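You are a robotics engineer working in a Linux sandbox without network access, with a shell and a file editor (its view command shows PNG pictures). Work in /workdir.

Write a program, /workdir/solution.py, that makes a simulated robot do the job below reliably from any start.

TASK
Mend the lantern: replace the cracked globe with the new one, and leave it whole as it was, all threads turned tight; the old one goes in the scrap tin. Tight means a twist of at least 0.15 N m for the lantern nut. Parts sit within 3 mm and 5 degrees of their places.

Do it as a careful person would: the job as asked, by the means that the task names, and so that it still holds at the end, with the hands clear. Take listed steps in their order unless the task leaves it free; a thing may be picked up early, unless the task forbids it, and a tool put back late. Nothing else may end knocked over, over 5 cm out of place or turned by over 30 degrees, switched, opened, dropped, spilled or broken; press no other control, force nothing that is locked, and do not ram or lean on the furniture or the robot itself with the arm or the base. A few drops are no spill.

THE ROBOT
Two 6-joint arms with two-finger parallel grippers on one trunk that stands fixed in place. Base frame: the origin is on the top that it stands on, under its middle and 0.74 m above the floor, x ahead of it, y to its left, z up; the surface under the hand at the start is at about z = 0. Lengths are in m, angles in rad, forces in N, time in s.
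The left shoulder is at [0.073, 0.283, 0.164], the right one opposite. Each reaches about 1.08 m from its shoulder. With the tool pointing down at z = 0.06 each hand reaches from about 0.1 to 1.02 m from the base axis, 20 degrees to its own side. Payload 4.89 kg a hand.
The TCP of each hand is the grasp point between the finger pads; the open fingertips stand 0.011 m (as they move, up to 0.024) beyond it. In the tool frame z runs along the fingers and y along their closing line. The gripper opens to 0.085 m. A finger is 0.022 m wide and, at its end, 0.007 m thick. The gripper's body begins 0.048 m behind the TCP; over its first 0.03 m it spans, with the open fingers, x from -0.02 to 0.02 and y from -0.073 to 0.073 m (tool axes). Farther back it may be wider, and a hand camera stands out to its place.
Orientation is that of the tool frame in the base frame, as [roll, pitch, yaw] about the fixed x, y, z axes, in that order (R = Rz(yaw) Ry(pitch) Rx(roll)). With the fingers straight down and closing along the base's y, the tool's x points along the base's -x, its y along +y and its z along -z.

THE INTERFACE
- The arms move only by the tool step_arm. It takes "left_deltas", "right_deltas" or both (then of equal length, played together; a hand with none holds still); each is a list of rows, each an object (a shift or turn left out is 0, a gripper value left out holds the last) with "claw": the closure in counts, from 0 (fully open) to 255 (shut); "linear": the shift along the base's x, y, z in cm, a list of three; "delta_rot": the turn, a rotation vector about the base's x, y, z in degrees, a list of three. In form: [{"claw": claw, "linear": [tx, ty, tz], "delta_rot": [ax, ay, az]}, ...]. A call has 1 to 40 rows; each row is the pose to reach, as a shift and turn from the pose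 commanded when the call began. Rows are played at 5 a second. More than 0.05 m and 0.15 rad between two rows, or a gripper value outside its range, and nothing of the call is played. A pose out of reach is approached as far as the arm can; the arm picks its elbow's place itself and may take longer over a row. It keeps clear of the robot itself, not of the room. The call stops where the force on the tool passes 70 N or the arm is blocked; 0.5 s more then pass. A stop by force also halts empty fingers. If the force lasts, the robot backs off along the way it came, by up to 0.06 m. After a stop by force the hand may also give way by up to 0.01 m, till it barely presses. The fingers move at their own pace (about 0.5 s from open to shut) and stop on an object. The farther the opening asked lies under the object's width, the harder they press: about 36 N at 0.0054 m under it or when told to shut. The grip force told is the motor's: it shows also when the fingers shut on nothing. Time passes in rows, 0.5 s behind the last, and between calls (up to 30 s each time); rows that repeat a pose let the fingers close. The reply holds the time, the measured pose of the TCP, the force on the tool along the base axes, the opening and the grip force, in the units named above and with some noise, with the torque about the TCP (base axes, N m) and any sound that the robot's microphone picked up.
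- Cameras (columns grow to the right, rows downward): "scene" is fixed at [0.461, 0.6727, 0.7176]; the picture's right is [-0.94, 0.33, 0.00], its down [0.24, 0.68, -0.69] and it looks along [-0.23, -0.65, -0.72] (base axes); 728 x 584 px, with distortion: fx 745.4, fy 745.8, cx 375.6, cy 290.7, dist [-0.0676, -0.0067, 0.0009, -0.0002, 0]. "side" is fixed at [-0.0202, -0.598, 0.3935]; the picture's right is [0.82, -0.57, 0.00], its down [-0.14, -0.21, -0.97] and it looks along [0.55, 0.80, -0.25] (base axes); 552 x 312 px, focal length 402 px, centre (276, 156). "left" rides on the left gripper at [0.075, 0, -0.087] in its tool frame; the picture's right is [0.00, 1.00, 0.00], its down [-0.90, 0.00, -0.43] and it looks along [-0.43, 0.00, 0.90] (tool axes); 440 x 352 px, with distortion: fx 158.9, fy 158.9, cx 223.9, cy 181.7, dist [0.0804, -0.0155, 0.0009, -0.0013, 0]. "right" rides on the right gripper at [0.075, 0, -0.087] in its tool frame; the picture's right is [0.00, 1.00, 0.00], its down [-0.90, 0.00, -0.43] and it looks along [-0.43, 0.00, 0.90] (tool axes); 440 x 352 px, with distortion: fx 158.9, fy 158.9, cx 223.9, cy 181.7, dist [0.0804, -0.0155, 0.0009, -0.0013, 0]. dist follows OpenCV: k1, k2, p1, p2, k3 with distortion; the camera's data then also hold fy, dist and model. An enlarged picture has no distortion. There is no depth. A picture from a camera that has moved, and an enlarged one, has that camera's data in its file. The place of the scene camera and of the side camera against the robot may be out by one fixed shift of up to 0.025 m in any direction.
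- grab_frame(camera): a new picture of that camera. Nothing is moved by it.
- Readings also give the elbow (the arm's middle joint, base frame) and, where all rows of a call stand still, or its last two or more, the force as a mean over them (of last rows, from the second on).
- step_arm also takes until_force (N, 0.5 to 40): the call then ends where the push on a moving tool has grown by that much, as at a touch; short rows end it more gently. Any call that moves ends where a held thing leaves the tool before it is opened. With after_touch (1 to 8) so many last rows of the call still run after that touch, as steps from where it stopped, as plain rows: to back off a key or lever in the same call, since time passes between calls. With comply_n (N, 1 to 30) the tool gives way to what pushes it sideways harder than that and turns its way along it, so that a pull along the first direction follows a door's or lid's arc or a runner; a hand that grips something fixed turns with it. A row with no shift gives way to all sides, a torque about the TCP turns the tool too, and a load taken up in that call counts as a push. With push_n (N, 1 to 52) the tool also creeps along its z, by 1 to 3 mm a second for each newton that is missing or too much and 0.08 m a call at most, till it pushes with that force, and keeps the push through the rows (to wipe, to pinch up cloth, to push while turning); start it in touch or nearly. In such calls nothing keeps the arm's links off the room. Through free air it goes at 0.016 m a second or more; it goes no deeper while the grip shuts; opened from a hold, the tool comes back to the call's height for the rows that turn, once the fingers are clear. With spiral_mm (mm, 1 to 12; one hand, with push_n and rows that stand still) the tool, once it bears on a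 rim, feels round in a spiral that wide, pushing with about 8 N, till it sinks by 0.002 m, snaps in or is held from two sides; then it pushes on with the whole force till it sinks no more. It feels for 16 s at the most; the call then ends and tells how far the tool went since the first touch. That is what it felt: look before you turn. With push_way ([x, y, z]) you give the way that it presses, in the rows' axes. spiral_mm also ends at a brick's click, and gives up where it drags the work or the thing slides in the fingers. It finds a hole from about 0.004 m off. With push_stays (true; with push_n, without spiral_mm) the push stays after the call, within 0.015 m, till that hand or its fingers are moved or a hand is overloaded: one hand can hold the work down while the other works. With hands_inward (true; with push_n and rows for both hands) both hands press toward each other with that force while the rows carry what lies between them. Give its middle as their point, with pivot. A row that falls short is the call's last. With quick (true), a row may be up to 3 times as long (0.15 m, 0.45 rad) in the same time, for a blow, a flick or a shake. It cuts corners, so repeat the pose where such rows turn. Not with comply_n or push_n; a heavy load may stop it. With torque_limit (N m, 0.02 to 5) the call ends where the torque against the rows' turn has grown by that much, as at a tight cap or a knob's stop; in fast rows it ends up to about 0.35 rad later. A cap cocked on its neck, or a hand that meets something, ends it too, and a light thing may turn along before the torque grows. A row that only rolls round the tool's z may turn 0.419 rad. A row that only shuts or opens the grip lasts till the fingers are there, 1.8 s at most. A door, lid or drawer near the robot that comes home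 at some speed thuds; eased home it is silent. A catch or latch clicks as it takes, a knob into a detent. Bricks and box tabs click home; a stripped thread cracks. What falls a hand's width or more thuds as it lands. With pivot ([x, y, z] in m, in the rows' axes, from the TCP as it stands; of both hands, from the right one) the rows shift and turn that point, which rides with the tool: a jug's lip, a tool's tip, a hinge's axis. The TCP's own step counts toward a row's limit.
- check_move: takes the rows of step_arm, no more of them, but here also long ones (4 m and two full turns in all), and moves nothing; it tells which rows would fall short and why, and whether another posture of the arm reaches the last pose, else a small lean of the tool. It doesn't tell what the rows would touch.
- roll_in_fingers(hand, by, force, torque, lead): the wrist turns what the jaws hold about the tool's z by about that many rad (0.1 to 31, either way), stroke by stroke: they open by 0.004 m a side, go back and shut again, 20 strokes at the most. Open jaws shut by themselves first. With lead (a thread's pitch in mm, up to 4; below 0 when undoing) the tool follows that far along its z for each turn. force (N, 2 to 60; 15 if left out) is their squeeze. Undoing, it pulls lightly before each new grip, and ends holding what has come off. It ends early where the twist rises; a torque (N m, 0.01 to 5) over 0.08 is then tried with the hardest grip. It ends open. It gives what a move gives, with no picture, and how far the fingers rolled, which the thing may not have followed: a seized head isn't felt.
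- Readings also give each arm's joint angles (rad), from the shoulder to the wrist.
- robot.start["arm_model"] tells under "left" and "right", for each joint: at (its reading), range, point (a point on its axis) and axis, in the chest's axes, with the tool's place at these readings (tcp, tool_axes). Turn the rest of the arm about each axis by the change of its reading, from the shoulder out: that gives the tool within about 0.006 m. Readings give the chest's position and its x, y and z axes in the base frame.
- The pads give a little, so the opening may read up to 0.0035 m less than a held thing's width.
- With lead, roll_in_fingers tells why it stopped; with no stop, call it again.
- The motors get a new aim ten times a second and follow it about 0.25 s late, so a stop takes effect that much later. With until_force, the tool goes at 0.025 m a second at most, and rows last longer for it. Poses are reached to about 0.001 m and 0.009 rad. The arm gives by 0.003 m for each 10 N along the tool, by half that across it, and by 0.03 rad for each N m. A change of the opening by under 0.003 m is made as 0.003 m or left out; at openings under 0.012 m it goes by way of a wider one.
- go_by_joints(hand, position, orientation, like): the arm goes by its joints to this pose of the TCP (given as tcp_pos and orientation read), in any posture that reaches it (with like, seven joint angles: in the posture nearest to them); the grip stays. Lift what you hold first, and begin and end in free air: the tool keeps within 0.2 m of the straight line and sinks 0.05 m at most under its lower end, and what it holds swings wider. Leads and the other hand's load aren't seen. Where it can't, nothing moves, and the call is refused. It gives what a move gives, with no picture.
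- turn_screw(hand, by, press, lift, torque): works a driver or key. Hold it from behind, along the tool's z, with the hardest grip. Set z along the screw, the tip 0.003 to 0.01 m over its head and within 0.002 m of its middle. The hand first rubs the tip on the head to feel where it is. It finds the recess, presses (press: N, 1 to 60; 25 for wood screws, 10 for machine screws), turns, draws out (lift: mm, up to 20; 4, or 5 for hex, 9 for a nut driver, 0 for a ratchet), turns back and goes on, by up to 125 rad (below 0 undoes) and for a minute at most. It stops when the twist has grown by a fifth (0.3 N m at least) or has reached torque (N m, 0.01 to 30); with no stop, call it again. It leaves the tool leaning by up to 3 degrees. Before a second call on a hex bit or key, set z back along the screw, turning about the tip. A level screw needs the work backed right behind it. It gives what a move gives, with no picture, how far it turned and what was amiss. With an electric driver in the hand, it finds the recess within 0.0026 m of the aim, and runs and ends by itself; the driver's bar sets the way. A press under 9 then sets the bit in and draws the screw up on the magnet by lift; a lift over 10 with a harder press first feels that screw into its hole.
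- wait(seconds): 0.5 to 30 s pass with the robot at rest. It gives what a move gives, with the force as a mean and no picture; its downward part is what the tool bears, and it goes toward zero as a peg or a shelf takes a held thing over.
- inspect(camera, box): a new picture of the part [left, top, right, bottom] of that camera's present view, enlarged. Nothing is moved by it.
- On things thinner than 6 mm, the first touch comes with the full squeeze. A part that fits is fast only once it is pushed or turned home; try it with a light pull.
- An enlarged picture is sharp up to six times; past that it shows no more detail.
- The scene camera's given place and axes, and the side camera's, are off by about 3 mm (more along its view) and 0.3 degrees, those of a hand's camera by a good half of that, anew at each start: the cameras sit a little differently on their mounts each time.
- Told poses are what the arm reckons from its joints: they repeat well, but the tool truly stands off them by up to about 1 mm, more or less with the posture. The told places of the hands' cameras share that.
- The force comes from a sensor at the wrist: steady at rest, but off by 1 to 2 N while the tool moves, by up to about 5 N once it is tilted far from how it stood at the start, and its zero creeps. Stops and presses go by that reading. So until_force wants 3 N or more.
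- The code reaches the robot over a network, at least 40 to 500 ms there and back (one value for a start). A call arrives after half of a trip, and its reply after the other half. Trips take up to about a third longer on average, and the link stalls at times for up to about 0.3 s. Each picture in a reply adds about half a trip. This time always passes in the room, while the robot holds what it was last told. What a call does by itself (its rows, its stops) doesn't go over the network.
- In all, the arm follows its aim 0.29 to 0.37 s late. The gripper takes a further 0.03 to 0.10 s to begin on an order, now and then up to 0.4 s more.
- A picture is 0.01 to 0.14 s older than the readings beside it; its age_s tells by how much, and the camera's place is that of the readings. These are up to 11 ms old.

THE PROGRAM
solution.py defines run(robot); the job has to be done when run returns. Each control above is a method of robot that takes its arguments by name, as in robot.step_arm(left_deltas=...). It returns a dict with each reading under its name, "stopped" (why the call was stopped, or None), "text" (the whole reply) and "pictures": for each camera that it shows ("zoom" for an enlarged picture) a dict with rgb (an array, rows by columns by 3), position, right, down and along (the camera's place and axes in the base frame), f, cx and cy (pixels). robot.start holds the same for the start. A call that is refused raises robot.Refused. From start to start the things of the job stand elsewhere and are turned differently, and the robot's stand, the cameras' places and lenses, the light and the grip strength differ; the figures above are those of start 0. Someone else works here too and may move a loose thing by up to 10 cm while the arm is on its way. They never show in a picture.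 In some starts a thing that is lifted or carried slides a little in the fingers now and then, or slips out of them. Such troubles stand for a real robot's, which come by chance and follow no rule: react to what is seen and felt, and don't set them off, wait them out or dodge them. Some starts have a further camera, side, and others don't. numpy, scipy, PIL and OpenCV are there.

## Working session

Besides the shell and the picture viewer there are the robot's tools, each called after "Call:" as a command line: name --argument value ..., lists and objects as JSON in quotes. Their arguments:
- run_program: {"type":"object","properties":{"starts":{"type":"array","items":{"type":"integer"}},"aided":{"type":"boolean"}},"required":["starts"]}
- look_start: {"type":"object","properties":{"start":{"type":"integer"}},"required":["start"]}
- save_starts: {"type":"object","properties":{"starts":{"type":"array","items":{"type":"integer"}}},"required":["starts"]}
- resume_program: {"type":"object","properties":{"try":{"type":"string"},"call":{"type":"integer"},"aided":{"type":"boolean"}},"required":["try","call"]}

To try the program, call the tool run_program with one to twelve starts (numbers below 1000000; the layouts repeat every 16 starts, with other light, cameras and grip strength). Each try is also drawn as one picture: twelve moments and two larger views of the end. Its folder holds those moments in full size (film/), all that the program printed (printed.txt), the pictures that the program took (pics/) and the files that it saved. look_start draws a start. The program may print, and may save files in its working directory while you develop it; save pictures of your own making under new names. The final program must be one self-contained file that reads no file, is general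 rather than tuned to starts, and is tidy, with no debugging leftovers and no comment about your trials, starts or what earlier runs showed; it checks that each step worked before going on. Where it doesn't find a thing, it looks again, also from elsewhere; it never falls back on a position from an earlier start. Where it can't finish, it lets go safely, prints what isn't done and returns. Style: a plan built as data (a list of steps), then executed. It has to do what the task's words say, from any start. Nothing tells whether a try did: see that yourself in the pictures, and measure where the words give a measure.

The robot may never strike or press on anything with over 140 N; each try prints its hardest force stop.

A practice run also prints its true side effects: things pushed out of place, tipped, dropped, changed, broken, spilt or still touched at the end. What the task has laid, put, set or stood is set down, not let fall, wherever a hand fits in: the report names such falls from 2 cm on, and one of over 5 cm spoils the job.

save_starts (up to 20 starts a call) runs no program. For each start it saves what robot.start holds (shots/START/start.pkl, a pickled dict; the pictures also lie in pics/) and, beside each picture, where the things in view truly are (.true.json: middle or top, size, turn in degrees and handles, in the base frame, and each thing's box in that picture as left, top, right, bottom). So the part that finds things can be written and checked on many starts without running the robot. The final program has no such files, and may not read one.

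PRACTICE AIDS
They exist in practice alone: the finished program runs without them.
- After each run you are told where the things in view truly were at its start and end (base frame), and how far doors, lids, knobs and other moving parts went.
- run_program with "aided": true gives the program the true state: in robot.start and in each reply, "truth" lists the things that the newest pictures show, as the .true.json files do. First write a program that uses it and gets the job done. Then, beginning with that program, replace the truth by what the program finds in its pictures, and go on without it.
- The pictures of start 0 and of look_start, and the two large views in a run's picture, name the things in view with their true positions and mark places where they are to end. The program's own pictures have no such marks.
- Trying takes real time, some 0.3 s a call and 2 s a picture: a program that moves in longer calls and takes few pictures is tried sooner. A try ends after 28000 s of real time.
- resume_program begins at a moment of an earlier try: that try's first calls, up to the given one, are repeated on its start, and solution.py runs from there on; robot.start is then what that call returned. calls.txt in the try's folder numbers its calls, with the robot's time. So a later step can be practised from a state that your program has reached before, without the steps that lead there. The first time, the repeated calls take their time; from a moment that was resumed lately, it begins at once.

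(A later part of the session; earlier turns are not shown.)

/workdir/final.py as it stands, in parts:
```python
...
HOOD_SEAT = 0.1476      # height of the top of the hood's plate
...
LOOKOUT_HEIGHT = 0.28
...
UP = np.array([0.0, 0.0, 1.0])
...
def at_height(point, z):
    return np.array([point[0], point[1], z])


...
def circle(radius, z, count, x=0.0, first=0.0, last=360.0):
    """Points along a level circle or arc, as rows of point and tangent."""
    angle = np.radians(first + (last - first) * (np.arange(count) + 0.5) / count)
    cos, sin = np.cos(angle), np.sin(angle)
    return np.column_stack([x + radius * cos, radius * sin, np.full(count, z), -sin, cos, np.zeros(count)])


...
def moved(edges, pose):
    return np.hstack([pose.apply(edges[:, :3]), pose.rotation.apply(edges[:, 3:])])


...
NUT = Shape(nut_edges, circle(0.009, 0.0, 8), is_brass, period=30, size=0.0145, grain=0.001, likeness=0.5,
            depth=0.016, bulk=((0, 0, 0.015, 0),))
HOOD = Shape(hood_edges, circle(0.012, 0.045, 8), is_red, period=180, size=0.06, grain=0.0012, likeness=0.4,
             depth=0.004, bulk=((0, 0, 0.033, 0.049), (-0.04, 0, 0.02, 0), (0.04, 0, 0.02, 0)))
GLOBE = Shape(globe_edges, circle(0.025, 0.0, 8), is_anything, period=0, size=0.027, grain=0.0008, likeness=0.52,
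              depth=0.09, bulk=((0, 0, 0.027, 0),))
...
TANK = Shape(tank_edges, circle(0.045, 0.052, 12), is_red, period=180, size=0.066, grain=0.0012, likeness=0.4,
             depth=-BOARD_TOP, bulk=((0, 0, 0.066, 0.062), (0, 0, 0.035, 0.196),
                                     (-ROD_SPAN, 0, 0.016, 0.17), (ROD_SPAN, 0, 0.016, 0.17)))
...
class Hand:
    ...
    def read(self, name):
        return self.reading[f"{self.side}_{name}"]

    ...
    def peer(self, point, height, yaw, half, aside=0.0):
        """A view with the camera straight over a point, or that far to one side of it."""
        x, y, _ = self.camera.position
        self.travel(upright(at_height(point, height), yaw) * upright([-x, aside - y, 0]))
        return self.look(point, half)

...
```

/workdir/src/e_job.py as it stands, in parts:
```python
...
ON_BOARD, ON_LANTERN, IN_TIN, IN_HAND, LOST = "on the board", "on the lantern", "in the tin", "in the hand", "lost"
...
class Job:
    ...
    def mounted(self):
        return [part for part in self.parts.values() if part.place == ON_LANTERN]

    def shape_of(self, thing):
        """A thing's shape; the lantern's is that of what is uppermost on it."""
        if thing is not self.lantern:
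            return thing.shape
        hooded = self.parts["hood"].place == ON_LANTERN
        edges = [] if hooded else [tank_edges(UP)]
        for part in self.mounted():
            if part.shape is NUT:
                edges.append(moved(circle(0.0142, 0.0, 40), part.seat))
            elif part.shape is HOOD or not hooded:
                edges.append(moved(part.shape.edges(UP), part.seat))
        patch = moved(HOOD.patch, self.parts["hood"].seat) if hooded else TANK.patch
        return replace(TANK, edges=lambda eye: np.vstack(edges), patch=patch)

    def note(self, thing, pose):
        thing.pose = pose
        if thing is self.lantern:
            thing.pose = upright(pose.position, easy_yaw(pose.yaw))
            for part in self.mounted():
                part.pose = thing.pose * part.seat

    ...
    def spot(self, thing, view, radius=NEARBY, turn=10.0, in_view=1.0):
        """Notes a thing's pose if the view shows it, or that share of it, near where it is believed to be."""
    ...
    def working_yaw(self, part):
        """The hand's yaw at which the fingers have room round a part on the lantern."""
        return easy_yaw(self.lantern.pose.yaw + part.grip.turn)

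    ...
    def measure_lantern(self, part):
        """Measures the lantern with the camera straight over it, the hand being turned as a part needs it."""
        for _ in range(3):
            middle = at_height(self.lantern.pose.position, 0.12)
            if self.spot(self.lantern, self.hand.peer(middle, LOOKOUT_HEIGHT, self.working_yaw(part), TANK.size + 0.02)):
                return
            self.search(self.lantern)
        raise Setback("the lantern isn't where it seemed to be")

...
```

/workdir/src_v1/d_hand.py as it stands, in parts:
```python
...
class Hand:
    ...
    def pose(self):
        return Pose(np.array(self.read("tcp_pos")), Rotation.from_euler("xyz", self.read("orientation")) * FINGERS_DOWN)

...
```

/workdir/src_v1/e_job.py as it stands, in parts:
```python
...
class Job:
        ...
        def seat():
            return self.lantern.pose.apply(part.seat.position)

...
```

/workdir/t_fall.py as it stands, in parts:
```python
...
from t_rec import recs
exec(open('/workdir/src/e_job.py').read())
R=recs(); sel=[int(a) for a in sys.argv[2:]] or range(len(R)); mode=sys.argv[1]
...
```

Call:
run_program --starts '[100,101,102,103,104,105]'

```text
start 100: the program ran to its end; ended at 934 s after 430 calls; force stops 0; side effects: none; picture: runs/020_start100/film.png
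truly, at the start (base frame, m): lantern tank middle [0.295, 0.047, 0.086], turned -103.0 degrees; globe middle [0.284, 0.182, 0.057], turned -59.0 degrees; lantern hood middle [0.295, 0.047, 0.17], turned -103.0 degrees; lantern nut middle [0.306, 0.094, 0.155], turned -103.0 degrees; lantern nut middle [0.284, 0.0, 0.155], turned -103.0 degrees; cracked globe middle [0.295, 0.047, 0.097], turned -103.0 degrees; scrap tin top [0.303, -0.163, 0.016], turned -125.0 degrees; lantern leaflet middle [0.586, -0.073, 0.133], turned -93.0 degrees; right fifth garden window middle [0.83, 0.368, 0.229], turned to 0.0 degrees (shut 0.0, open 70.0); left sixth garden window middle [0.83, -0.218, 0.229], turned to 0.0 degrees (shut 0.0, open 70.0); scrap tin middle [0.303, -0.163, 0.025], turned -125.0 degrees
truly, at the end (base frame, m): lantern tank middle [0.294, 0.047, 0.086], turned -103.0 degrees; globe middle [0.294, 0.047, 0.097], turned -74.0 degrees; lantern hood middle [0.295, 0.047, 0.169], turned -103.0 degrees; lantern nut middle [0.305, 0.094, 0.155], turned -101.0 degrees; lantern nut middle [0.284, 0.0, 0.155], turned -165.0 degrees; cracked globe middle [0.303, -0.164, 0.061], turned -45.0 degrees; scrap tin top [0.303, -0.163, 0.016], turned -125.0 degrees; lantern leaflet middle [0.586, -0.073, 0.133], turned -93.0 degrees; left sixth garden window middle [0.83, -0.218, 0.229], turned to 0.0 degrees (shut 0.0, open 70.0); scrap tin middle [0.303, -0.163, 0.025], turned -125.0 degrees
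truly, parts that move: right fifth garden window turns from 0 (shut) to 70 (open) degrees: 0 at the start, 0 to 0 on the way, 0 at the end; left sixth garden window turns from 0 (shut) to 70 (open) degrees: 0 at the start, 0 to 0 on the way, 0 at the end
[398] The first nut took a twist of 0.24 N m.
[418] The second nut took a twist of 0.25 N m.
[430] The lantern is mended.
sim time 934.2 calls 430 pictures 142 cpu 33

start 101: the program ran to its end; ended at 1181 s after 491 calls; force stops 0; side effects: none; picture: runs/020_start101/film.png
truly, at the start (base frame, m): lantern tank middle [0.354, 0.235, 0.086], turned -123.0 degrees; globe middle [0.353, 0.393, 0.057], turned -63.0 degrees; lantern hood middle [0.355, 0.235, 0.17], turned -123.0 degrees; lantern nut middle [0.38, 0.276, 0.155], turned -123.0 degrees; lantern nut middle [0.328, 0.195, 0.155], turned -123.0 degrees; cracked globe middle [0.354, 0.235, 0.097], turned -123.0 degrees; scrap tin top [0.384, -0.007, 0.016], turned -91.0 degrees; right sixth garden window middle [0.88, -0.482, 0.229], turned to 0.0 degrees (shut 0.0, open 70.0); right fifth garden window middle [0.88, 0.618, 0.229], turned to 0.0 degrees (shut 0.0, open 70.0); scrap tin middle [0.384, -0.007, 0.025], turned -91.0 degrees
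truly, at the end (base frame, m): lantern tank middle [0.352, 0.232, 0.086], turned -123.0 degrees; globe middle [0.353, 0.233, 0.097], turned -141.0 degrees; lantern hood middle [0.353, 0.233, 0.17], turned -123.0 degrees; lantern nut middle [0.378, 0.273, 0.162], turned 124.0 degrees; lantern nut middle [0.326, 0.192, 0.155], turned 53.0 degrees; cracked globe middle [0.383, -0.007, 0.061], turned -44.0 degrees; scrap tin top [0.384, -0.007, 0.016], turned -91.0 degrees; lantern work board middle [0.366, 0.203, 0.006], turned -90.0 degrees; right sixth garden window middle [0.88, -0.482, 0.229], turned to 0.0 degrees (shut 0.0, open 70.0); lantern leaflet middle [0.663, 0.207, 0.133], turned -92.0 degrees; scrap tin middle [0.384, -0.007, 0.025], turned -91.0 degrees
truly, parts that move: right sixth garden window turns from 0 (shut) to 70 (open) degrees: 0 at the start, 0 to 0 on the way, 0 at the end; right fifth garden window turns from 0 (shut) to 70 (open) degrees: 0 at the start, 0 to 0 on the way, 0 at the end; left sixth garden window turns from 0 (shut) to 70 (open) degrees: 0 at the start, 0 to 0 on the way, 0 at the end
[348] Trying to set the second nut on its rod: the lantern isn't where it seemed to be.
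[363] Trying to set the second nut on its rod: the lantern isn't where it seemed to be.
[384] Trying to set the second nut on its rod: the lantern isn't where it seemed to be.
[405] Trying to set the second nut on its rod: the lantern isn't where it seemed to be.
[426] Trying to set the second nut on its rod: the lantern isn't where it seemed to be.
[447] Trying to set the second nut on its rod: the lantern isn't where it seemed to be.
[468] Trying to set the second nut on its rod: the lantern isn't where it seemed to be.
[489] Trying to set the second nut on its rod: the lantern isn't where it seemed to be.
[491] Not done: set the second nut on its rod; screw the second nut down; tighten the first nut; tighten the second nut; see that the cracked globe is still in the tin; take the hand away.
sim time 1180.7 calls 491 pictures 182 cpu 55

start 102: the program ran to its end; ended at 978 s after 441 calls; force stops 0; side effects: none; picture: runs/020_start102/film.png
truly, at the start (base frame, m): lantern tank middle [0.268, 0.025, 0.086], turned -82.0 degrees; globe middle [0.385, 0.15, 0.057], turned 85.0 degrees; lantern hood middle [0.268, 0.025, 0.17], turned -82.0 degrees; lantern nut middle [0.261, 0.073, 0.155], turned -82.0 degrees; lantern nut middle [0.275, -0.022, 0.155], turned -82.0 degrees; cracked globe middle [0.268, 0.025, 0.097], turned -82.0 degrees; scrap tin top [0.336, -0.153, 0.016], turned -90.0 degrees; right fifth garden window middle [0.83, 0.468, 0.229], turned to 0.0 degrees (shut 0.0, open 70.0); lantern leaflet middle [0.594, 0.028, 0.133], turned -83.0 degrees; left sixth garden window middle [0.83, -0.119, 0.229], turned to 0.0 degrees (shut 0.0, open 70.0); scrap tin middle [0.336, -0.153, 0.025], turned -90.0 degrees
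truly, at the end (base frame, m): lantern tank middle [0.268, 0.028, 0.086], turned -81.0 degrees; globe middle [0.267, 0.027, 0.097], turned 49.0 degrees; lantern hood middle [0.268, 0.028, 0.169], turned -81.0 degrees; lantern nut middle [0.26, 0.075, 0.155], turned 67.0 degrees; lantern nut middle [0.275, -0.02, 0.155], turned 3.0 degrees; cracked globe middle [0.335, -0.152, 0.061], turned -29.0 degrees; scrap tin top [0.336, -0.153, 0.016], turned -90.0 degrees; left sixth garden window middle [0.83, -0.119, 0.229], turned to 0.0 degrees (shut 0.0, open 70.0); lantern leaflet middle [0.594, 0.028, 0.133], turned -83.0 degrees; scrap tin middle [0.336, -0.153, 0.025], turned -90.0 degrees; right sixth garden window middle [0.83, -0.632, 0.229], turned to 0.0 degrees (shut 0.0, open 70.0)
truly, parts that move: right fifth garden window turns from 0 (shut) to 70 (open) degrees: 0 at the start, 0 to 0 on the way, 0 at the end; left sixth garden window turns from 0 (shut) to 70 (open) degrees: 0 at the start, 0 to 0 on the way, 0 at the end; right sixth garden window turns from 0 (shut) to 70 (open) degrees: 0 at the start, 0 to 0 on the way, 0 at the end
[388] The first nut took a twist of 0.31 N m.
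[430] The second nut took a twist of 0.24 N m.
[441] The lantern is mended.
sim time 977.5 calls 441 pictures 142 cpu 39

start 103: the program ran to its end; ended at 873 s after 422 calls; force stops 0; side effects: none; picture: runs/020_start103/film.png
truly, at the start (base frame, m): lantern tank middle [0.286, 0.122, 0.086], turned -106.0 degrees; globe middle [0.326, 0.256, 0.057], turned 73.0 degrees; lantern hood middle [0.286, 0.122, 0.17], turned -106.0 degrees; lantern nut middle [0.299, 0.168, 0.155], turned -106.0 degrees; lantern nut middle [0.272, 0.076, 0.155], turned -106.0 degrees; cracked globe middle [0.286, 0.122, 0.097], turned -106.0 degrees; scrap tin top [0.316, -0.108, 0.016], turned -92.0 degrees; right fifth garden window middle [0.83, 0.518, 0.229], turned to 0.0 degrees (shut 0.0, open 70.0); lantern leaflet middle [0.569, 0.179, 0.133], turned -92.0 degrees; left sixth garden window middle [0.83, -0.069, 0.229], turned to 0.0 degrees (shut 0.0, open 70.0)
truly, at the end (base frame, m): lantern tank middle [0.285, 0.122, 0.086], turned -107.0 degrees; globe middle [0.286, 0.122, 0.097], turned 28.0 degrees; lantern hood middle [0.286, 0.122, 0.169], turned -107.0 degrees; lantern nut middle [0.299, 0.169, 0.155], turned -108.0 degrees; lantern nut middle [0.272, 0.076, 0.155], turned -85.0 degrees; cracked globe middle [0.315, -0.109, 0.061], turned -45.0 degrees; scrap tin top [0.316, -0.108, 0.016], turned -92.0 degrees; right sixth garden window middle [0.83, -0.582, 0.229], turned to 0.0 degrees (shut 0.0, open 70.0); left sixth garden window middle [0.83, -0.069, 0.229], turned to 0.0 degrees (shut 0.0, open 70.0); scrap tin middle [0.316, -0.108, 0.025], turned -92.0 degrees
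truly, parts that move: right fifth garden window turns from 0 (shut) to 70 (open) degrees: 0 at the start, 0 to 0 on the way, 0 at the end; left sixth garden window turns from 0 (shut) to 70 (open) degrees: 0 at the start, 0 to 0 on the way, 0 at the end; right sixth garden window turns from 0 (shut) to 70 (open) degrees: 0 at the start, 0 to 0 on the way, 0 at the end
[378] The first nut took a twist of 0.28 N m.
[410] The second nut took a twist of 0.36 N m.
[422] The lantern is mended.
sim time 872.7 calls 422 pictures 144 cpu 34

start 104: the program ran to its end; ended at 891 s after 433 calls; force stops 0; side effects: none; picture: runs/020_start104/film.png
truly, at the start (base frame, m): lantern tank middle [0.385, 0.051, 0.086], turned -110.0 degrees; globe middle [0.455, 0.203, 0.057], turned 18.0 degrees; lantern hood middle [0.385, 0.051, 0.17], turned -110.0 degrees; lantern nut middle [0.401, 0.097, 0.155], turned -110.0 degrees; lantern nut middle [0.369, 0.006, 0.155], turned -110.0 degrees; cracked globe middle [0.385, 0.051, 0.097], turned -110.0 degrees; scrap tin top [0.384, -0.208, 0.016], turned -90.0 degrees; lantern leaflet middle [0.626, -0.003, 0.133], turned -93.0 degrees; right fifth garden window middle [0.88, 0.418, 0.229], turned to 0.0 degrees (shut 0.0, open 70.0); left sixth garden window middle [0.88, -0.168, 0.229], turned to 0.0 degrees (shut 0.0, open 70.0); scrap tin middle [0.384, -0.208, 0.025], turned -90.0 degrees; lantern work board middle [0.362, 0.002, 0.006], turned -90.0 degrees
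truly, at the end (base frame, m): lantern tank middle [0.385, 0.05, 0.086], turned -109.0 degrees; globe middle [0.385, 0.049, 0.097], turned -46.0 degrees; lantern hood middle [0.385, 0.05, 0.169], turned -109.0 degrees; lantern nut middle [0.401, 0.095, 0.155], turned -168.0 degrees; lantern nut middle [0.369, 0.004, 0.155], turned -62.0 degrees; cracked globe middle [0.384, -0.209, 0.061], turned -47.0 degrees; scrap tin top [0.384, -0.208, 0.016], turned -90.0 degrees; scrap tin middle [0.384, -0.208, 0.025], turned -90.0 degrees; lantern leaflet middle [0.626, -0.003, 0.133], turned -93.0 degrees; left sixth garden window middle [0.88, -0.168, 0.229], turned to 0.0 degrees (shut 0.0, open 70.0); lantern work board middle [0.362, 0.002, 0.006], turned -90.0 degrees
truly, parts that move: right fifth garden window turns from 0 (shut) to 70 (open) degrees: 0 at the start, 0 to 0 on the way, 0 at the end; left sixth garden window turns from 0 (shut) to 70 (open) degrees: 0 at the start, 0 to 0 on the way, 0 at the end
[389] The first nut took a twist of 0.26 N m.
[421] The second nut took a twist of 0.37 N m.
[433] The lantern is mended.
sim time 890.7 calls 433 pictures 144 cpu 37

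start 105: the program ran to its end; ended at 894 s after 421 calls; force stops 0; side effects: none; picture: runs/020_start105/film.png
truly, at the start (base frame, m): lantern tank middle [0.28, 0.09, 0.086], turned -75.0 degrees; globe middle [0.418, 0.149, 0.057], turned -121.0 degrees; lantern hood middle [0.28, 0.09, 0.17], turned -75.0 degrees; lantern nut middle [0.268, 0.137, 0.155], turned -75.0 degrees; lantern nut middle [0.293, 0.044, 0.155], turned -75.0 degrees; cracked globe middle [0.28, 0.09, 0.097], turned -75.0 degrees; scrap tin top [0.335, -0.121, 0.016], turned -89.0 degrees; right fifth garden window middle [0.83, 0.468, 0.229], turned to 0.0 degrees (shut 0.0, open 70.0); scrap tin middle [0.335, -0.121, 0.025], turned -89.0 degrees; lantern leaflet middle [0.595, 0.074, 0.133], turned -82.0 degrees
truly, at the end (base frame, m): lantern tank middle [0.28, 0.092, 0.086], turned -76.0 degrees; globe middle [0.28, 0.091, 0.097], turned -167.0 degrees; lantern hood middle [0.28, 0.091, 0.169], turned -75.0 degrees; lantern nut middle [0.268, 0.138, 0.155], turned 12.0 degrees; lantern nut middle [0.292, 0.045, 0.155], turned -44.0 degrees; cracked globe middle [0.334, -0.12, 0.061], turned -45.0 degrees; scrap tin top [0.335, -0.121, 0.016], turned -89.0 degrees; left sixth garden window middle [0.83, -0.119, 0.229], turned to 0.0 degrees (shut 0.0, open 70.0); lantern leaflet middle [0.595, 0.074, 0.133], turned -82.0 degrees; scrap tin middle [0.335, -0.121, 0.025], turned -89.0 degrees; right sixth garden window middle [0.83, -0.632, 0.229], turned to 0.0 degrees (shut 0.0, open 70.0)
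truly, parts that move: right fifth garden window turns from 0 (shut) to 70 (open) degrees: 0 at the start, 0 to 0 on the way, 0 at the end; right sixth garden window turns from 0 (shut) to 70 (open) degrees: 0 at the start, 0 to 0 on the way, 0 at the end; left sixth garden window turns from 0 (shut) to 70 (open) degrees: 0 at the start, 0 to 0 on the way, 0 at the end
[387] The first nut took a twist of 0.24 N m.
[410] The second nut took a twist of 0.24 N m.
[421] The lantern is mended.
sim time 894.3 calls 421 pictures 139 cpu 32
```

```bash
cd /workdir && grep -n "STEP\|PRINT" runs/020_start101/log.txt | head -40; awk -F'[][]' '{split($2,a," "); if (a[1]>=325 && a[1]<=349) print}' runs/020_start101/log.txt | cut -c1-220
```

```text
1:[   0    0.0] STEP find the things cpu 0
13:[   9   20.6] STEP calibrate the hand's camera cpu 10
46:[  27   50.1] STEP unscrew the first nut cpu 11
127:[  71  201.7] STEP put the first nut aside cpu 13
148:[  83  225.0] STEP unscrew the second nut cpu 14
224:[ 125  368.9] STEP put the second nut aside cpu 15
245:[ 137  392.6] STEP put the hood aside cpu 17
284:[ 162  440.1] STEP put the cracked globe in the tin cpu 18
337:[ 197  515.0] STEP seat the new globe cpu 22
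378:[ 224  566.7] STEP put the hood back cpu 24
419:[ 251  615.1] STEP set the first nut on its rod cpu 25
461:[ 278  658.4] STEP screw the first nut down cpu 27
523:[ 309  774.2] STEP set the second nut on its rod cpu 29
583:[ 348  850.8] PRINT Trying to set the second nut on its rod: the lantern isn't where it seemed to be.
609:[ 363  886.9] PRINT Trying to set the second nut on its rod: the lantern isn't where it seemed to be.
715:[ 384  935.4] PRINT Trying to set the second nut on its rod: the lantern isn't where it seemed to be.
821:[ 405  984.4] PRINT Trying to set the second nut on its rod: the lantern isn't where it seemed to be.
927:[ 426 1032.9] PRINT Trying to set the second nut on its rod: the lantern isn't where it seemed to be.
1033:[ 447 1081.2] PRINT Trying to set the second nut on its rod: the lantern isn't where it seemed to be.
1139:[ 468 1129.4] PRINT Trying to set the second nut on its rod: the lantern isn't where it seemed to be.
1245:[ 489 1177.5] PRINT Trying to set the second nut on its rod: the lantern isn't where it seemed to be.
1246:[ 489 1177.5] STEP let go cpu 55
1249:[ 491 1180.7] PRINT Not done: set the second nut on its rod; screw the second nut down; tighten the first nut; tighten the second nut; see that the cracked globe is still in the tin; take the hand away.
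[ 325  804.4]    arm 6  [0.3789, 0.2727, 0.2282] yaw -123.1  F [0.0, -0.7, -1.0] Mz -0.01 w 0.0276 g 21.7  
[ 326  804.4]    picture 113 [186, 152, 261, 212]
[ 326  804.4]   spot rod . 0.0025 -> True ([0.3772 0.2728 0.16  ] y-123.2 t0.0) [0.81, 0.81, 0.81]
[ 327  804.4]    picture 114 [177, 175, 271, 250]
[ 327  804.4]   check_grip -> None ([ 0.0003  0.0002 -0.0143] y-61.2 t0.3)
[ 328  807.1]    arm 2  [0.378, 0.2732, 0.2282] yaw -123.1  F [0.0, -0.8, -0.4] Mz -0.01 w 0.0276 g 21.3  
[ 329  809.7]    arm 8 {'until_force': 4.0} [0.3783, 0.2733, 0.1953] yaw -123.1  F [-0.4, 0.3, -1.5] Mz 0.0 w 0.0276 g 21.5  
[ 330  809.7]    picture 115 [176, 175, 271, 250]
[ 330  809.7]   check_grip -> None ([ 0.0003  0.0002 -0.0143] y-61.2 t0.3)
[ 331  811.8]    arm 2  [0.3783, 0.2733, 0.1954] yaw -123.1  F [-0.4, 0.4, -1.3] Mz 0.0 w 0.0276 g 21.2  
[ 332  814.7]    arm 15 {'until_force': 4.0} [0.3782, 0.2736, 0.1839] yaw -123.1  F [-0.7, 0.1, -0.5] Mz 0.0 w 0.0268 g 18.6 stopped in row 10 (left hand): the force on the tool changed by as much as was asked; the  
[ 333  814.7]    picture 116 [176, 175, 271, 250]
[ 333  814.7]   check_grip -> None ([ 0.001   0.0002 -0.0143] y-67.6 t0.3)
[ 334  817.0]    arm 2  [0.3782, 0.2736, 0.1839] yaw -123.1  F [-0.3, 0.0, -0.7] Mz 0.01 w 0.0384 g 0.1  
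[ 335  820.5]    arm 12 {'until_force': 4.0} [0.3778, 0.2736, 0.2392] yaw -123.1  F [-0.8, 0.6, -0.7] Mz -0.04 w 0.0384 g 0.1  
[ 335  820.5]   set_down ([0.3772 0.2728 0.1695] y-123.2 t0.0) -123.1666 0.0065 -> None 
[ 336  822.0]    arm 3  [0.3779, 0.2734, 0.2548] yaw -123.1  F [-0.5, 0.8, -1.0] Mz -0.03 w 0.0384 g 0.1  
[ 337  824.2]    arm 6  [0.3112, 0.1692, 0.2799] yaw -123.4  F [-0.2, 1.0, -0.6] Mz -0.01 w 0.0384 g 0.1  
[ 338  824.2]    picture 117 [146, 42, 300, 165]
[ 338  824.2]   spot lantern . -> False ([ 0.3519  0.2324 -0.    ] y-123.2 t0.0) [0.37, 0.25, 0.21]
[ 339  829.5]    arm 19  [0.3532, 0.2318, 0.3799] yaw -0.2  F [0.0, 0.6, -1.5] Mz -0.03 w 0.0384 g 0.1  
[ 340  829.5]    picture 118 [124, 59, 323, 218]
[ 340  829.5]   spot lantern . -> True ([ 0.3508  0.2323 -0.    ] y-123.0 t0.0) [0.59, 0.59, 0.59]
[ 340  829.5]   search lantern -> None 
[ 341  834.8]    arm 19  [0.3106, 0.1688, 0.28] yaw -123.1  F [-0.4, 0.2, -0.4] Mz -0.01 w 0.0384 g 0.1  
[ 342  834.8]    picture 119 [147, 43, 300, 165]
[ 342  834.8]   spot lantern . -> False ([ 0.3508  0.2323 -0.    ] y-123.0 t0.0) [0.38, 0.24, 0.23]
[ 343  840.1]    arm 19  [0.3519, 0.2322, 0.3798] yaw -0.4  F [-0.7, 0.6, -0.8] Mz -0.02 w 0.0384 g 0.1  
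[ 344  840.1]    picture 120 [125, 58, 323, 217]
[ 344  840.1]   spot lantern . -> True ([ 0.3512  0.2324 -0.    ] y-123.1 t0.0) [0.58, 0.58, 0.3]
[ 344  840.1]   search lantern -> None 
[ 345  845.4]    arm 19  [0.3112, 0.1688, 0.2801] yaw -123.2  F [0.0, 0.4, 0.1] Mz -0.01 w 0.0384 g 0.0  
[ 346  845.4]    picture 121 [146, 42, 299, 165]
[ 346  845.4]   spot lantern . -> False ([ 0.3512  0.2324 -0.    ] y-123.1 t0.0) [0.38, 0.25, 0.24]
[ 347  850.8]    arm 19  [0.3524, 0.2321, 0.38] yaw 0.0  F [-0.6, -0.5, -1.0] Mz -0.03 w 0.0384 g 0.0  
[ 348  850.8]    picture 122 [124, 58, 323, 217]
[ 348  850.8]   spot lantern . -> True ([ 0.3512  0.2325 -0.    ] y-123.1 t0.0) [0.59, 0.29, 0.29]
[ 348  850.8]   search lantern -> None 
[ 348  850.8] PRINT Trying to set the second nut on its rod: the lantern isn't where it seemed to be.
[ 349  852.5]    arm 1  [0.3524, 0.2321, 0.3799] yaw -0.1  F [-0.5, -0.7, -1.0] Mz -0.03 w 0.0384 g 0.0  
```

```bash
cd /workdir && cat zp.py; python3 zp.py 3 520 020_start101 107 108 112 117 118 119; grep -n "spot lantern" runs/020_start101/log.txt | cut -c1-200 | head -40
```

```text
import glob,sys,json,cv2,numpy as np
def zfile(run,n): return sorted(glob.glob(f'/workdir/runs/{run}/pics/*_zoom.png'))[n-1]
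def zpic(run,n):
    f=zfile(run,n); d=json.load(open(f[:-4]+'.json'))
    d={k:(np.array(v) if isinstance(v,list) else v) for k,v in d.items()}
    d['rgb']=cv2.imread(f)[:,:,::-1].copy(); return d
if __name__=='__main__':
    from mont import mont
    cols=int(sys.argv[1]); w=int(sys.argv[2]); run=sys.argv[3]
    ims=[]
    for n in sys.argv[4:]:
        im=cv2.imread(zfile(run,int(n))); cv2.putText(im,n,(4,18),0,0.6,(0,255,255),1); ims.append(im)
    mont(ims,'/workdir/pics/m.png',cols,w,int(w*0.8))
7:[   5   10.4]   spot lantern . 0.2500 180 -> True ([0.3527 0.2357 0.    ] y-123.1 t0.0) [0.57, 0.57, 0.3]
50:[  30   54.1]   spot lantern . -> True ([ 0.3535  0.235  -0.    ] y-124.0 t0.0) [0.42, 0.25, 0.24]
152:[  86  232.0]   spot lantern . -> True ([ 0.3525  0.2345 -0.    ] y-123.5 t0.0) [0.45, 0.3, 0.2]
357:[ 211  542.5]   spot lantern . -> True ([ 0.3521  0.2353 -0.    ] y-123.4 t0.0) [0.94, 0.51, 0.45]
374:[ 223  566.7]   spot lantern . -> True ([ 0.352   0.2352 -0.    ] y-123.3 t0.0) [0.71, 0.28, 0.28]
398:[ 238  592.8]   spot lantern . -> True ([0.352  0.2351 0.    ] y-123.4 t0.0) [0.72, 0.35, 0.29]
415:[ 250  615.1]   spot lantern . -> True ([ 0.352   0.2351 -0.    ] y-123.3 t0.0) [0.68, 0.25, 0.23]
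439:[ 265  639.8]   spot lantern . -> True ([ 0.3518  0.2349 -0.    ] y-123.3 t0.0) [0.64, 0.23, 0.16]
457:[ 277  658.4]   spot lantern . -> True ([ 0.352  0.235 -0.   ] y-123.0 t0.0) [0.6, 0.31, 0.3]
463:[ 279  658.4]   spot lantern . -> True ([ 0.3519  0.2349 -0.    ] y-123.1 t0.0) [0.6, 0.3, 0.3]
544:[ 324  801.8]   spot lantern . -> True ([ 0.3519  0.2324 -0.    ] y-123.2 t0.0) [0.49, 0.31, 0.3]
564:[ 338  824.2]   spot lantern . -> False ([ 0.3519  0.2324 -0.    ] y-123.2 t0.0) [0.37, 0.25, 0.21]
567:[ 340  829.5]   spot lantern . -> True ([ 0.3508  0.2323 -0.    ] y-123.0 t0.0) [0.59, 0.59, 0.59]
571:[ 342  834.8]   spot lantern . -> False ([ 0.3508  0.2323 -0.    ] y-123.0 t0.0) [0.38, 0.24, 0.23]
574:[ 344  840.1]   spot lantern . -> True ([ 0.3512  0.2324 -0.    ] y-123.1 t0.0) [0.58, 0.58, 0.3]
578:[ 346  845.4]   spot lantern . -> False ([ 0.3512  0.2324 -0.    ] y-123.1 t0.0) [0.38, 0.25, 0.24]
581:[ 348  850.8]   spot lantern . -> True ([ 0.3512  0.2325 -0.    ] y-123.1 t0.0) [0.59, 0.29, 0.29]
590:[ 353  860.3]   spot lantern . -> False ([ 0.3512  0.2325 -0.    ] y-123.1 t0.0) [0.38, 0.25, 0.23]
593:[ 355  865.6]   spot lantern . -> True ([ 0.3513  0.2323 -0.    ] y-123.2 t0.0) [0.59, 0.59, 0.3]
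597:[ 357  870.9]   spot lantern . -> False ([ 0.3513  0.2323 -0.    ] y-123.2 t0.0) [0.36, 0.24, 0.24]
600:[ 359  876.2]   spot lantern . -> True ([ 0.351   0.2324 -0.    ] y-123.1 t0.0) [0.59, 0.3, 0.3]
604:[ 361  881.5]   spot lantern . -> False ([ 0.351   0.2324 -0.    ] y-123.1 t0.0) [0.37, 0.24, 0.23]
607:[ 363  886.9]   spot lantern . -> True ([ 0.3513  0.2324 -0.    ] y-123.1 t0.0) [0.59, 0.31, 0.29]
696:[ 374  908.8]   spot lantern . -> False ([ 0.3513  0.2324 -0.    ] y-123.1 t0.0) [0.38, 0.25, 0.24]
699:[ 376  914.2]   spot lantern . -> True ([ 0.3508  0.2323 -0.    ] y-123.1 t0.0) [0.6, 0.31, 0.29]
703:[ 378  919.5]   spot lantern . -> False ([ 0.3508  0.2323 -0.    ] y-123.1 t0.0) [0.38, 0.24, 0.23]
706:[ 380  924.8]   spot lantern . -> True ([ 0.3513  0.2323 -0.    ] y-123.1 t0.0) [0.59, 0.59, 0.46]
710:[ 382  930.0]   spot lantern . -> False ([ 0.3513  0.2323 -0.    ] y-123.1 t0.0) [0.39, 0.24, 0.23]
713:[ 384  935.4]   spot lantern . -> True ([ 0.3511  0.2319 -0.    ] y-123.0 t0.0) [0.58, 0.58, 0.29]
802:[ 395  957.6]   spot lantern . -> False ([ 0.3511  0.2319 -0.    ] y-123.0 t0.0) [0.37, 0.24, 0.24]
805:[ 397  963.0]   spot lantern . -> True ([ 0.351   0.2323 -0.    ] y-123.1 t0.0) [0.59, 0.59, 0.3]
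809:[ 399  968.3]   spot lantern . -> False ([ 0.351   0.2323 -0.    ] y-123.1 t0.0) [0.37, 0.24, 0.23]
812:[ 401  973.7]   spot lantern . -> True ([ 0.3515  0.2323 -0.    ] y-123.1 t0.0) [0.6, 0.59, 0.31]
816:[ 403  979.0]   spot lantern . -> False ([ 0.3515  0.2323 -0.    ] y-123.1 t0.0) [0.39, 0.25, 0.23]
819:[ 405  984.4]   spot lantern . -> True ([ 0.3511  0.2323 -0.    ] y-123.1 t0.0) [0.58, 0.57, 0.29]
908:[ 416 1006.4]   spot lantern . -> False ([ 0.3511  0.2323 -0.    ] y-123.1 t0.0) [0.37, 0.25, 0.25]
911:[ 418 1011.7]   spot lantern . -> True ([ 0.351   0.2322 -0.    ] y-123.1 t0.0) [0.6, 0.59, 0.3]
915:[ 420 1017.0]   spot lantern . -> False ([ 0.351   0.2322 -0.    ] y-123.1 t0.0) [0.37, 0.32, 0.25]
918:[ 422 1022.3]   spot lantern . -> True ([ 0.351   0.2324 -0.    ] y-123.0 t0.0) [0.59, 0.59, 0.3]
922:[ 424 1027.6]   spot lantern . -> False ([ 0.351   0.2324 -0.    ] y-123.0 t0.0) [0.37, 0.24, 0.24]
```

View /workdir/pics/m.png

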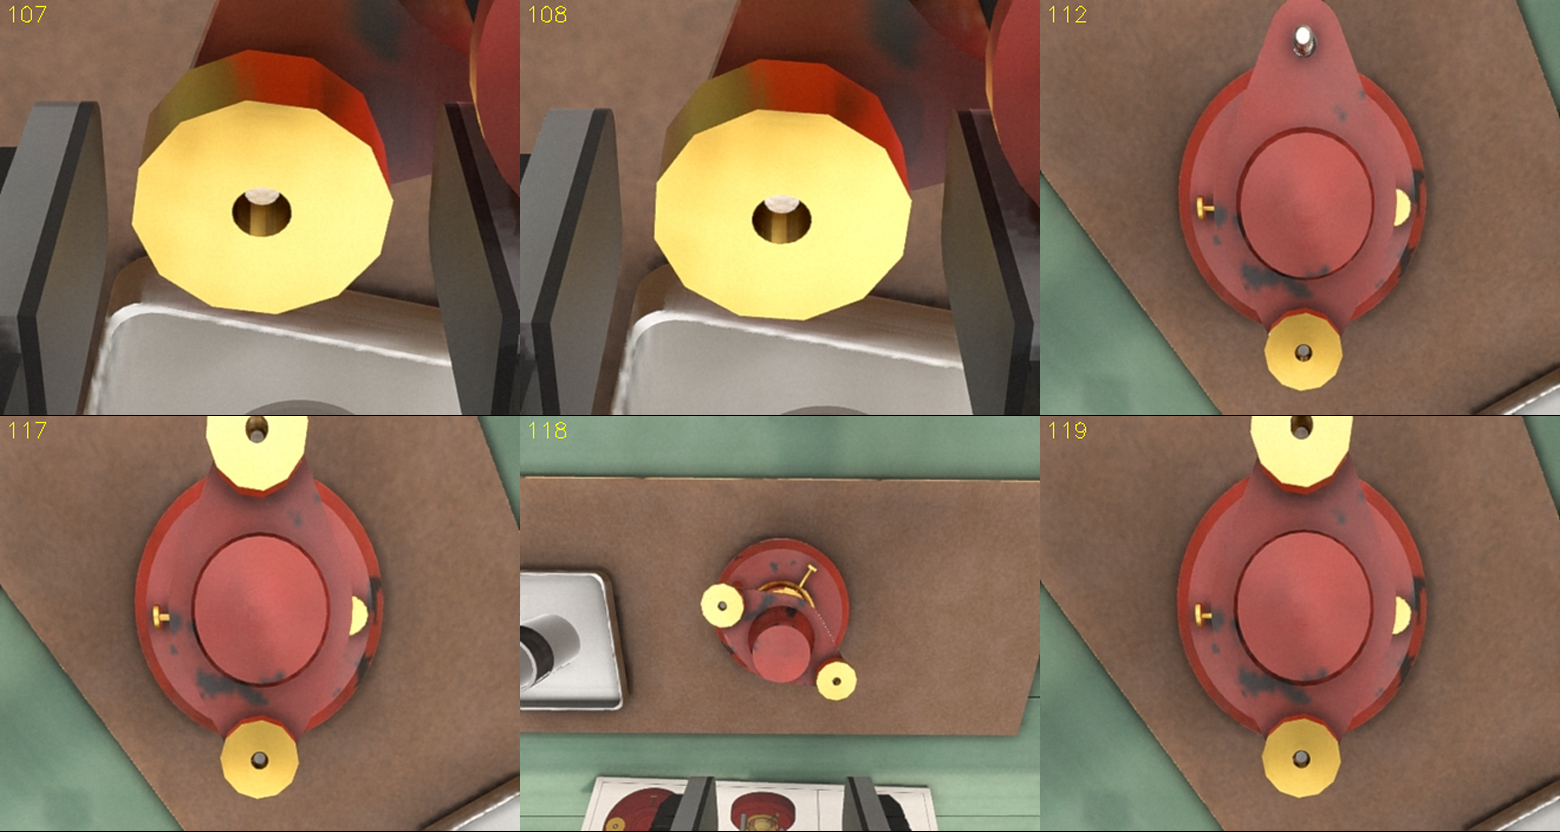

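```bash
cd /workdir && grep -n "def measure_lantern" -A12 src_v3/e_job.py; grep -n "def look" -A16 src_v3/d_hand.py; for s in 100 102 103 104 105; do grep "spot lantern" runs/020_start$s/log.txt | sed 's/.*) \[\([0-9.]*\),.*/\1/' | tr '\n' ' '; echo; done; cat t_lib.py t_log.py | head -80
```

```text
403:    def measure_lantern(self, part):
404-        """Measures the lantern with the camera straight over it, the hand being turned as a part needs it."""
405-        for _ in range(3):
406-            over = upright(at_height(self.lantern.pose.position, LOOKOUT_HEIGHT), self.working_yaw(part))
407-            self.hand.travel(over * upright(at_height(-self.hand.camera.position, 0.0)))
408-            if self.spot(self.lantern, self.look_at(self.lantern)):
409-                return
410-            self.search(self.lantern)
411-        raise Setback("the lantern isn't where it seemed to be")
412-
413-    def fit(self, part):
414-        """Sets a part into its seat on the lantern."""
415-        if part.place != ON_LANTERN:
108:    def look(self, point, half):
109-        """An enlarged view of what lies within half of a point."""
110-        x, y, z = (self.pose * self.camera).inverse().apply(point)
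111-        aside = np.array([x, y]) / max(z, 0.02)
112-        size = np.array(self.lens["rgb"].shape[1::-1])
113-        bulge = 1 + self.lens.get("dist", [0])[0] * min(aside @ aside, 2)
114-        middle = np.clip([self.lens["cx"], self.lens["cy"]] + self.lens["f"] * aside * bulge, 20, size - 20)
115-        reach = max(30, half * self.lens["f"] / max(z, 0.02)) * size / size[1]
116-        box = [*np.maximum(middle - reach, 0), *np.minimum(middle + reach, size)]
117-        picture = self.robot.inspect(camera=self.side, box=[int(edge) for edge in box])["pictures"]["zoom"]
118-        self.pose = camera_pose(picture) * self.camera.inverse()
119-        self.looks.append((self.pose.rotation, picture["position"] - self.read("tcp_pos")))
120-        return View(picture, self.mount_error)
121-
122-    def align(self):
123-        """Makes the told places of the tool and of the camera agree, from the looks taken at several turns."""
124-        terms = np.vstack([np.hstack([rotation.as_matrix(), -np.eye(3)]) for rotation, _ in self.looks])
0.63 0.54 0.54 0.93 0.67 0.6 0.69 0.64 0.59 0.59 0.6 0.52 0.53 0.52 0.54 
0.62 0.53 0.57 0.94 0.67 0.69 0.69 0.67 0.63 0.62 0.61 0.51 0.51 0.51 0.51 
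0.65 0.56 0.56 0.94 0.66 0.68 0.68 0.67 0.54 0.54 0.54 0.42 0.42 0.41 0.4 0.6 0.39 0.61 0.41 
0.63 0.58 0.58 0.96 0.72 0.7 0.67 0.66 0.64 0.63 0.57 0.42 0.4 0.59 0.42 0.4 0.43 
0.61 0.56 0.55 0.95 0.62 0.63 0.72 0.66 0.52 0.51 0.53 0.44 0.45 0.43 0.42 
import sys,time,pickle
for f in ('a_head','b_vision','c_shapes'): exec(open(f'/workdir/src/{f}.py').read())
from truth import truth
from mont import mont
np.set_printoptions(precision=4,suppress=True,linewidth=200)
L=lambda t,r='007_start0':pickle.load(open(f'/workdir/runs/{r}/pk_{t}.pkl','rb'))
def draw(v,shape,pose,k=2,crop=None):
    im=cv2.resize(v.picture['rgb'][:,:,::-1],None,fx=k,fy=k,interpolation=cv2.INTER_CUBIC)
    E=shape.edges(pose.inverse().apply(v.position)) if hasattr(shape,'edges') else shape
    px=(v.project(pose.apply(E[:,:3]))+0.5)*k-0.5
    for p in px: cv2.circle(im,(int(round(p[0]*16)),int(round(p[1]*16))),16,(255,255,0),-1,cv2.LINE_AA,4)
    if crop:
        lo=np.maximum(px.min(0)-crop,0).astype(int); hi=(px.max(0)+crop).astype(int); im=im[lo[1]:hi[1],lo[0]:hi[0]]
    return im
from t_lib import *
exec(open('/workdir/src/d_hand.py').read())
from zp import zpic
import re,glob
def nums(s): return np.array([float(x) for x in s.replace(',',' ').split()])
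def state(run):
    f=sorted(glob.glob(f'/workdir/runs/{run}/state_0[2-9].pkl'))[0]; return pickle.load(open(f,'rb'))
def events(run):
    """yields (line, picture number, latest truths by name)"""
    cur=0; T={}
    for l in open(f'/workdir/runs/{run}/log.txt'):
        m=re.search(r'picture (\d+) ',l)
        if m: cur=int(m[1])
        m=re.search(r'TRUE (.*?) \[(.*?)\] yaw (\S+) tilt (\S+) \[(.*?)\]',l)
        if m: T[m[1]]=(nums(m[2]),float(m[3]),float(m[4]),nums(m[5]))
        yield l,cur,T
def view_of(run,n,S):
    p=zpic(run,n); return View(p,S['mount']), camera_pose(p)*Pose(*S['camera']).inverse()
```

```bash
cd /workdir && python3 - <<'E'
s=open('src/e_job.py').read()
old=s[s.index('        hooded = self.parts["hood"].place == ON_LANTERN'):s.index('    def note(self')]
new='''        hood = self.parts["hood"]
        edges, patch = TANK.edges(UP), TANK.patch
        if hood.place == ON_LANTERN:
            edges, patch = moved(HOOD.edges(UP), hood.seat), moved(HOOD.patch, hood.seat)
        for part in self.mounted():
            if part.shape is NUT:
                in_sight = np.linalg.norm((edges[:, :3] - part.seat.position)[:, :2], axis=1) > NUT.size
                edges = np.vstack([edges[in_sight], moved(circle(0.0142, 0.0, 40), part.seat)])
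            elif part.shape is GLOBE and hood.place != ON_LANTERN:
                edges = np.vstack([edges, moved(GLOBE.edges(UP), part.seat)])
        return replace(TANK, edges=lambda eye: edges, patch=patch)

'''
s=s.replace(old,new)
s=s.replace('''            middle = at_height(self.lantern.pose.position, 0.12)
            if self.spot(self.lantern, self.hand.peer(middle, LOOKOUT_HEIGHT, self.working_yaw(part), TANK.size + 0.02)):
''','''            top = at_height(self.lantern.pose.position, HOOD_SEAT)
            if self.spot(self.lantern, self.hand.peer(top, LOOKOUT_HEIGHT, self.working_yaw(part), TANK.size + 0.045)):
''')
open('src/e_job.py','w').write(s)
E
cat t_fall.py; cat t_rec.py | head -40
```

```text
from t_log import *
from t_rec import recs
exec(open('/workdir/src/e_job.py').read())
R=recs(); sel=[int(a) for a in sys.argv[2:]] or range(len(R)); mode=sys.argv[1]
ims=[]
class H:
    def __init__(s,*a): pass
Hand=H
for i in sel:
    d=R[i]; S=pickle.load(open(f'runs/{d["run"]}/state_02.pkl','rb'))
    V=[view_of(d['run'],n,S)[0] for n in d['pics']]
    job=Job(None); job.board=B=Board.__new__(Board); B.pose=upright(*S['board'][:2]); B.half=S['board'][2]
    job.note(job.lantern,upright([*d['lantern'][:2],0],d['lantern'][2]))
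    part=job.parts[d['part']]; c=np.array(d['centre']); part.pose=upright(V[0].position+[0.075,0,0]); t0=time.time()
    T={}
    for l,cur,T in events(d['run']):
        if 'REC {' in l and str(d['pics']) in l: break
    if part.shape is GLOBE:
        o='new globe' if d['part']=='cracked globe' else 'cracked globe'; k='globe' if o=='new globe' else o
        job.parts[o].pose=upright(T[k][0]+[0,0,0.045])
    if d['part']=='second nut':
        job.parts['first nut'].pose=upright([9,9,0])
        for e in R:
            if e['run']==d['run'] and e['part']=='first nut': job.parts['first nut'].pose=upright(np.array(e['centre'])+[0,0,0.005])
    if mode=='wide':
        P=job.suspects(part,V[0])
        im=V[0].picture['rgb'][:,:,::-1].copy(); cv2.circle(im,tuple(V[0].project(c).astype(int)),16,(0,255,0),1); cv2.putText(im,str(i),(4,18),0,0.6,(0,255,255),2)
        for k,p in enumerate(P): cv2.putText(im,str(k),tuple(V[0].project(p).astype(int)+[-5,5]),0,0.5,(255,0,255),2)
        ims.append(im)
        print(i,d['part'],d['tilt'],[f"{flat_distance(p,c)*1000:.0f}/{(p-c)[2]*1000:.0f}" for p in P],'%.1fs'%(time.time()-t0))
    else:
        p,q=how_it_lies(V[1:],part.grip.fallen,c+[0.003,0.003,0.01]); cz={'nut':-0.0025,'ood':-0.0035,'obe':0.0}[d['part'][-3:]]
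        print(i,d['part'],d['tilt'],np.round((p.apply([0,0,cz])-c)*1000,1),'t%.0f q%.2f'%(p.tilt,q),'%.1fs'%(time.time()-t0))
if ims: mont(ims,'pics/m.png',4,440,352)
import glob,re
def recs(pat='016'):
    out=[]
    for f in sorted(glob.glob(f'/workdir/runs/{pat}*/log.txt')):
        for l in open(f):
            if ' REC {' in l:
                d=eval(l.split('REC ')[1]); d['run']=f.split('/')[-2]
                if not d['seated']: out.append(d)
    return out
if __name__=='__main__':
    from zp import *; from mont import mont
    R=recs()
    for i,d in enumerate(R): print(i,d['run'],d['part'],d['centre'],d['tilt'],d['z'],d['pics'])
    def sheet(sel,name):
        ims=[]
        for i,d in sel:
            for n in (d['pics']*3)[1:3]:
                im=cv2.imread(zfile(d['run'],n)); cv2.putText(im,f"{i} t{d['tilt']}",(4,24),0,0.9,(0,255,255),2); ims.append(im)
        mont(ims,name,6,250,200)
    sheet([(i,d) for i,d in enumerate(R) if 'nut' in d['part']],'pics/m.png')
    sheet([(i,d) for i,d in enumerate(R) if 'nut' not in d['part']],'pics/m2.png')
```

```bash
cd /workdir && python3 t_rec.py && python3 t_fall.py wide 3 4 24 14 22 0 1 2
```

```text
0 016_start0 first nut [0.475, 0.036, 0.008] 0 [0.0, 0.016] [24, 25, 26, 27]
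1 016_start0 second nut [0.246, 0.261, 0.025] 90 [0.006, 0.044] [59, 60, 61, 62]
2 016_start0 hood [0.396, 0.154, 0.176] 21 [0.133, 0.219] [68, 69, 70, 71]
3 016_start1 first nut [0.39, -0.161, 0.024] 0 [0.016, 0.032] [25, 26, 27, 28]
4 016_start1 second nut [0.392, 0.019, 0.161] 90 [0.142, 0.18] [44, 45, 46, 47]
5 016_start10 first nut [0.285, 0.065, 0.161] 90 [0.142, 0.18] [24, 25, 26, 27]
6 016_start2 first nut [0.479, -0.087, 0.008] 0 [0.0, 0.016] [24, 25, 26, 27]
7 016_start2 second nut [0.484, 0.023, 0.008] 0 [0.0, 0.016] [42, 43, 44, 45]
8 016_start2 hood [0.107, 0.172, 0.024] 109 [-0.024, 0.072] [53, 54, 55, 56]
9 016_start2 cracked globe [0.478, 0.069, 0.045] 180 [0.0, 0.09] [68, 69, 70, 71]
10 016_start2 new globe [0.415, 0.115, 0.039] 90 [0.011, 0.067] [75, 76, 77, 78]
11 016_start5 first nut [0.403, 0.074, 0.025] 90 [0.006, 0.044] [26, 27, 28, 29]
12 016_start5 second nut [0.56, 0.377, 0.008] 180 [0.0, 0.016] [56, 57, 58, 59]
13 016_start5 hood [0.362, 0.22, 0.17] 0 [0.144, 0.196] [63, 64, 65, 66]
14 016_start5 new globe [0.256, 0.355, 0.039] 90 [0.004, 0.074] [70, 71, 72, 73]
15 016_start6 first nut [0.253, 0.229, 0.025] 90 [0.006, 0.044] [61, 62, 63, 64]
16 016_start6 second nut [0.206, 0.075, 0.02] 180 [0.012, 0.028] [80, 81, 82, 83]
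17 016_start6 hood [0.226, -0.03, 0.154] 25 [0.101, 0.206] [87, 88, 89, 90]
18 016_start6 new globe [0.384, 0.162, 0.057] 0 [0.012, 0.102] [94, 95, 96, 97]
19 016_start7 first nut [0.198, 0.05, 0.025] 90 [0.006, 0.044] [26, 27, 28, 29]
20 016_start7 second nut [0.346, 0.199, 0.02] 0 [0.012, 0.028] [45, 46, 47, 48]
21 016_start7 hood [0.447, 0.015, 0.026] 158 [-0.023, 0.074] [60, 61, 62, 63]
22 016_start7 cracked globe [0.442, 0.044, 0.046] 100 [0.004, 0.087] [67, 68, 69, 70]
23 016_start7 new globe [0.367, 0.207, 0.063] 19 [0.01, 0.117] [74, 75, 76, 77]
24 016_start8 first nut [0.321, 0.097, 0.155] 0 [0.147, 0.163] [52, 53, 54, 55]
25 016_start9 first nut [0.297, 0.058, 0.161] 90 [0.142, 0.18] [24, 25, 26, 27]
3 first nut 0 ['79/127', '87/129', '72/131', '97/4', '67/136'] 2.8s
4 second nut 90 ['32/-103', '42/-88', '33/-103', '59/-108', '52/-11'] 1.8s
24 first nut 0 ['251/-143', '253/-133', '74/0', '75/-103', '67/-13'] 0.9s
14 new globe 90 ['71/137', '61/140', '140/51', '118/132', '130/-11'] 15.0s
22 cracked globe 100 ['181/40', '224/7', '213/133', '224/41', '241/38'] 15.0s
0 first nut 0 ['5/11', '158/133', '165/134', '195/151', '55/137'] 1.3s
1 second nut 90 ['144/110', '147/127', '6/-8', '165/41', '200/45'] 1.2s
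2 hood 21 ['10/1', '49/-109', '63/-103', '145/-146', '37/-99'] 7.3s
```

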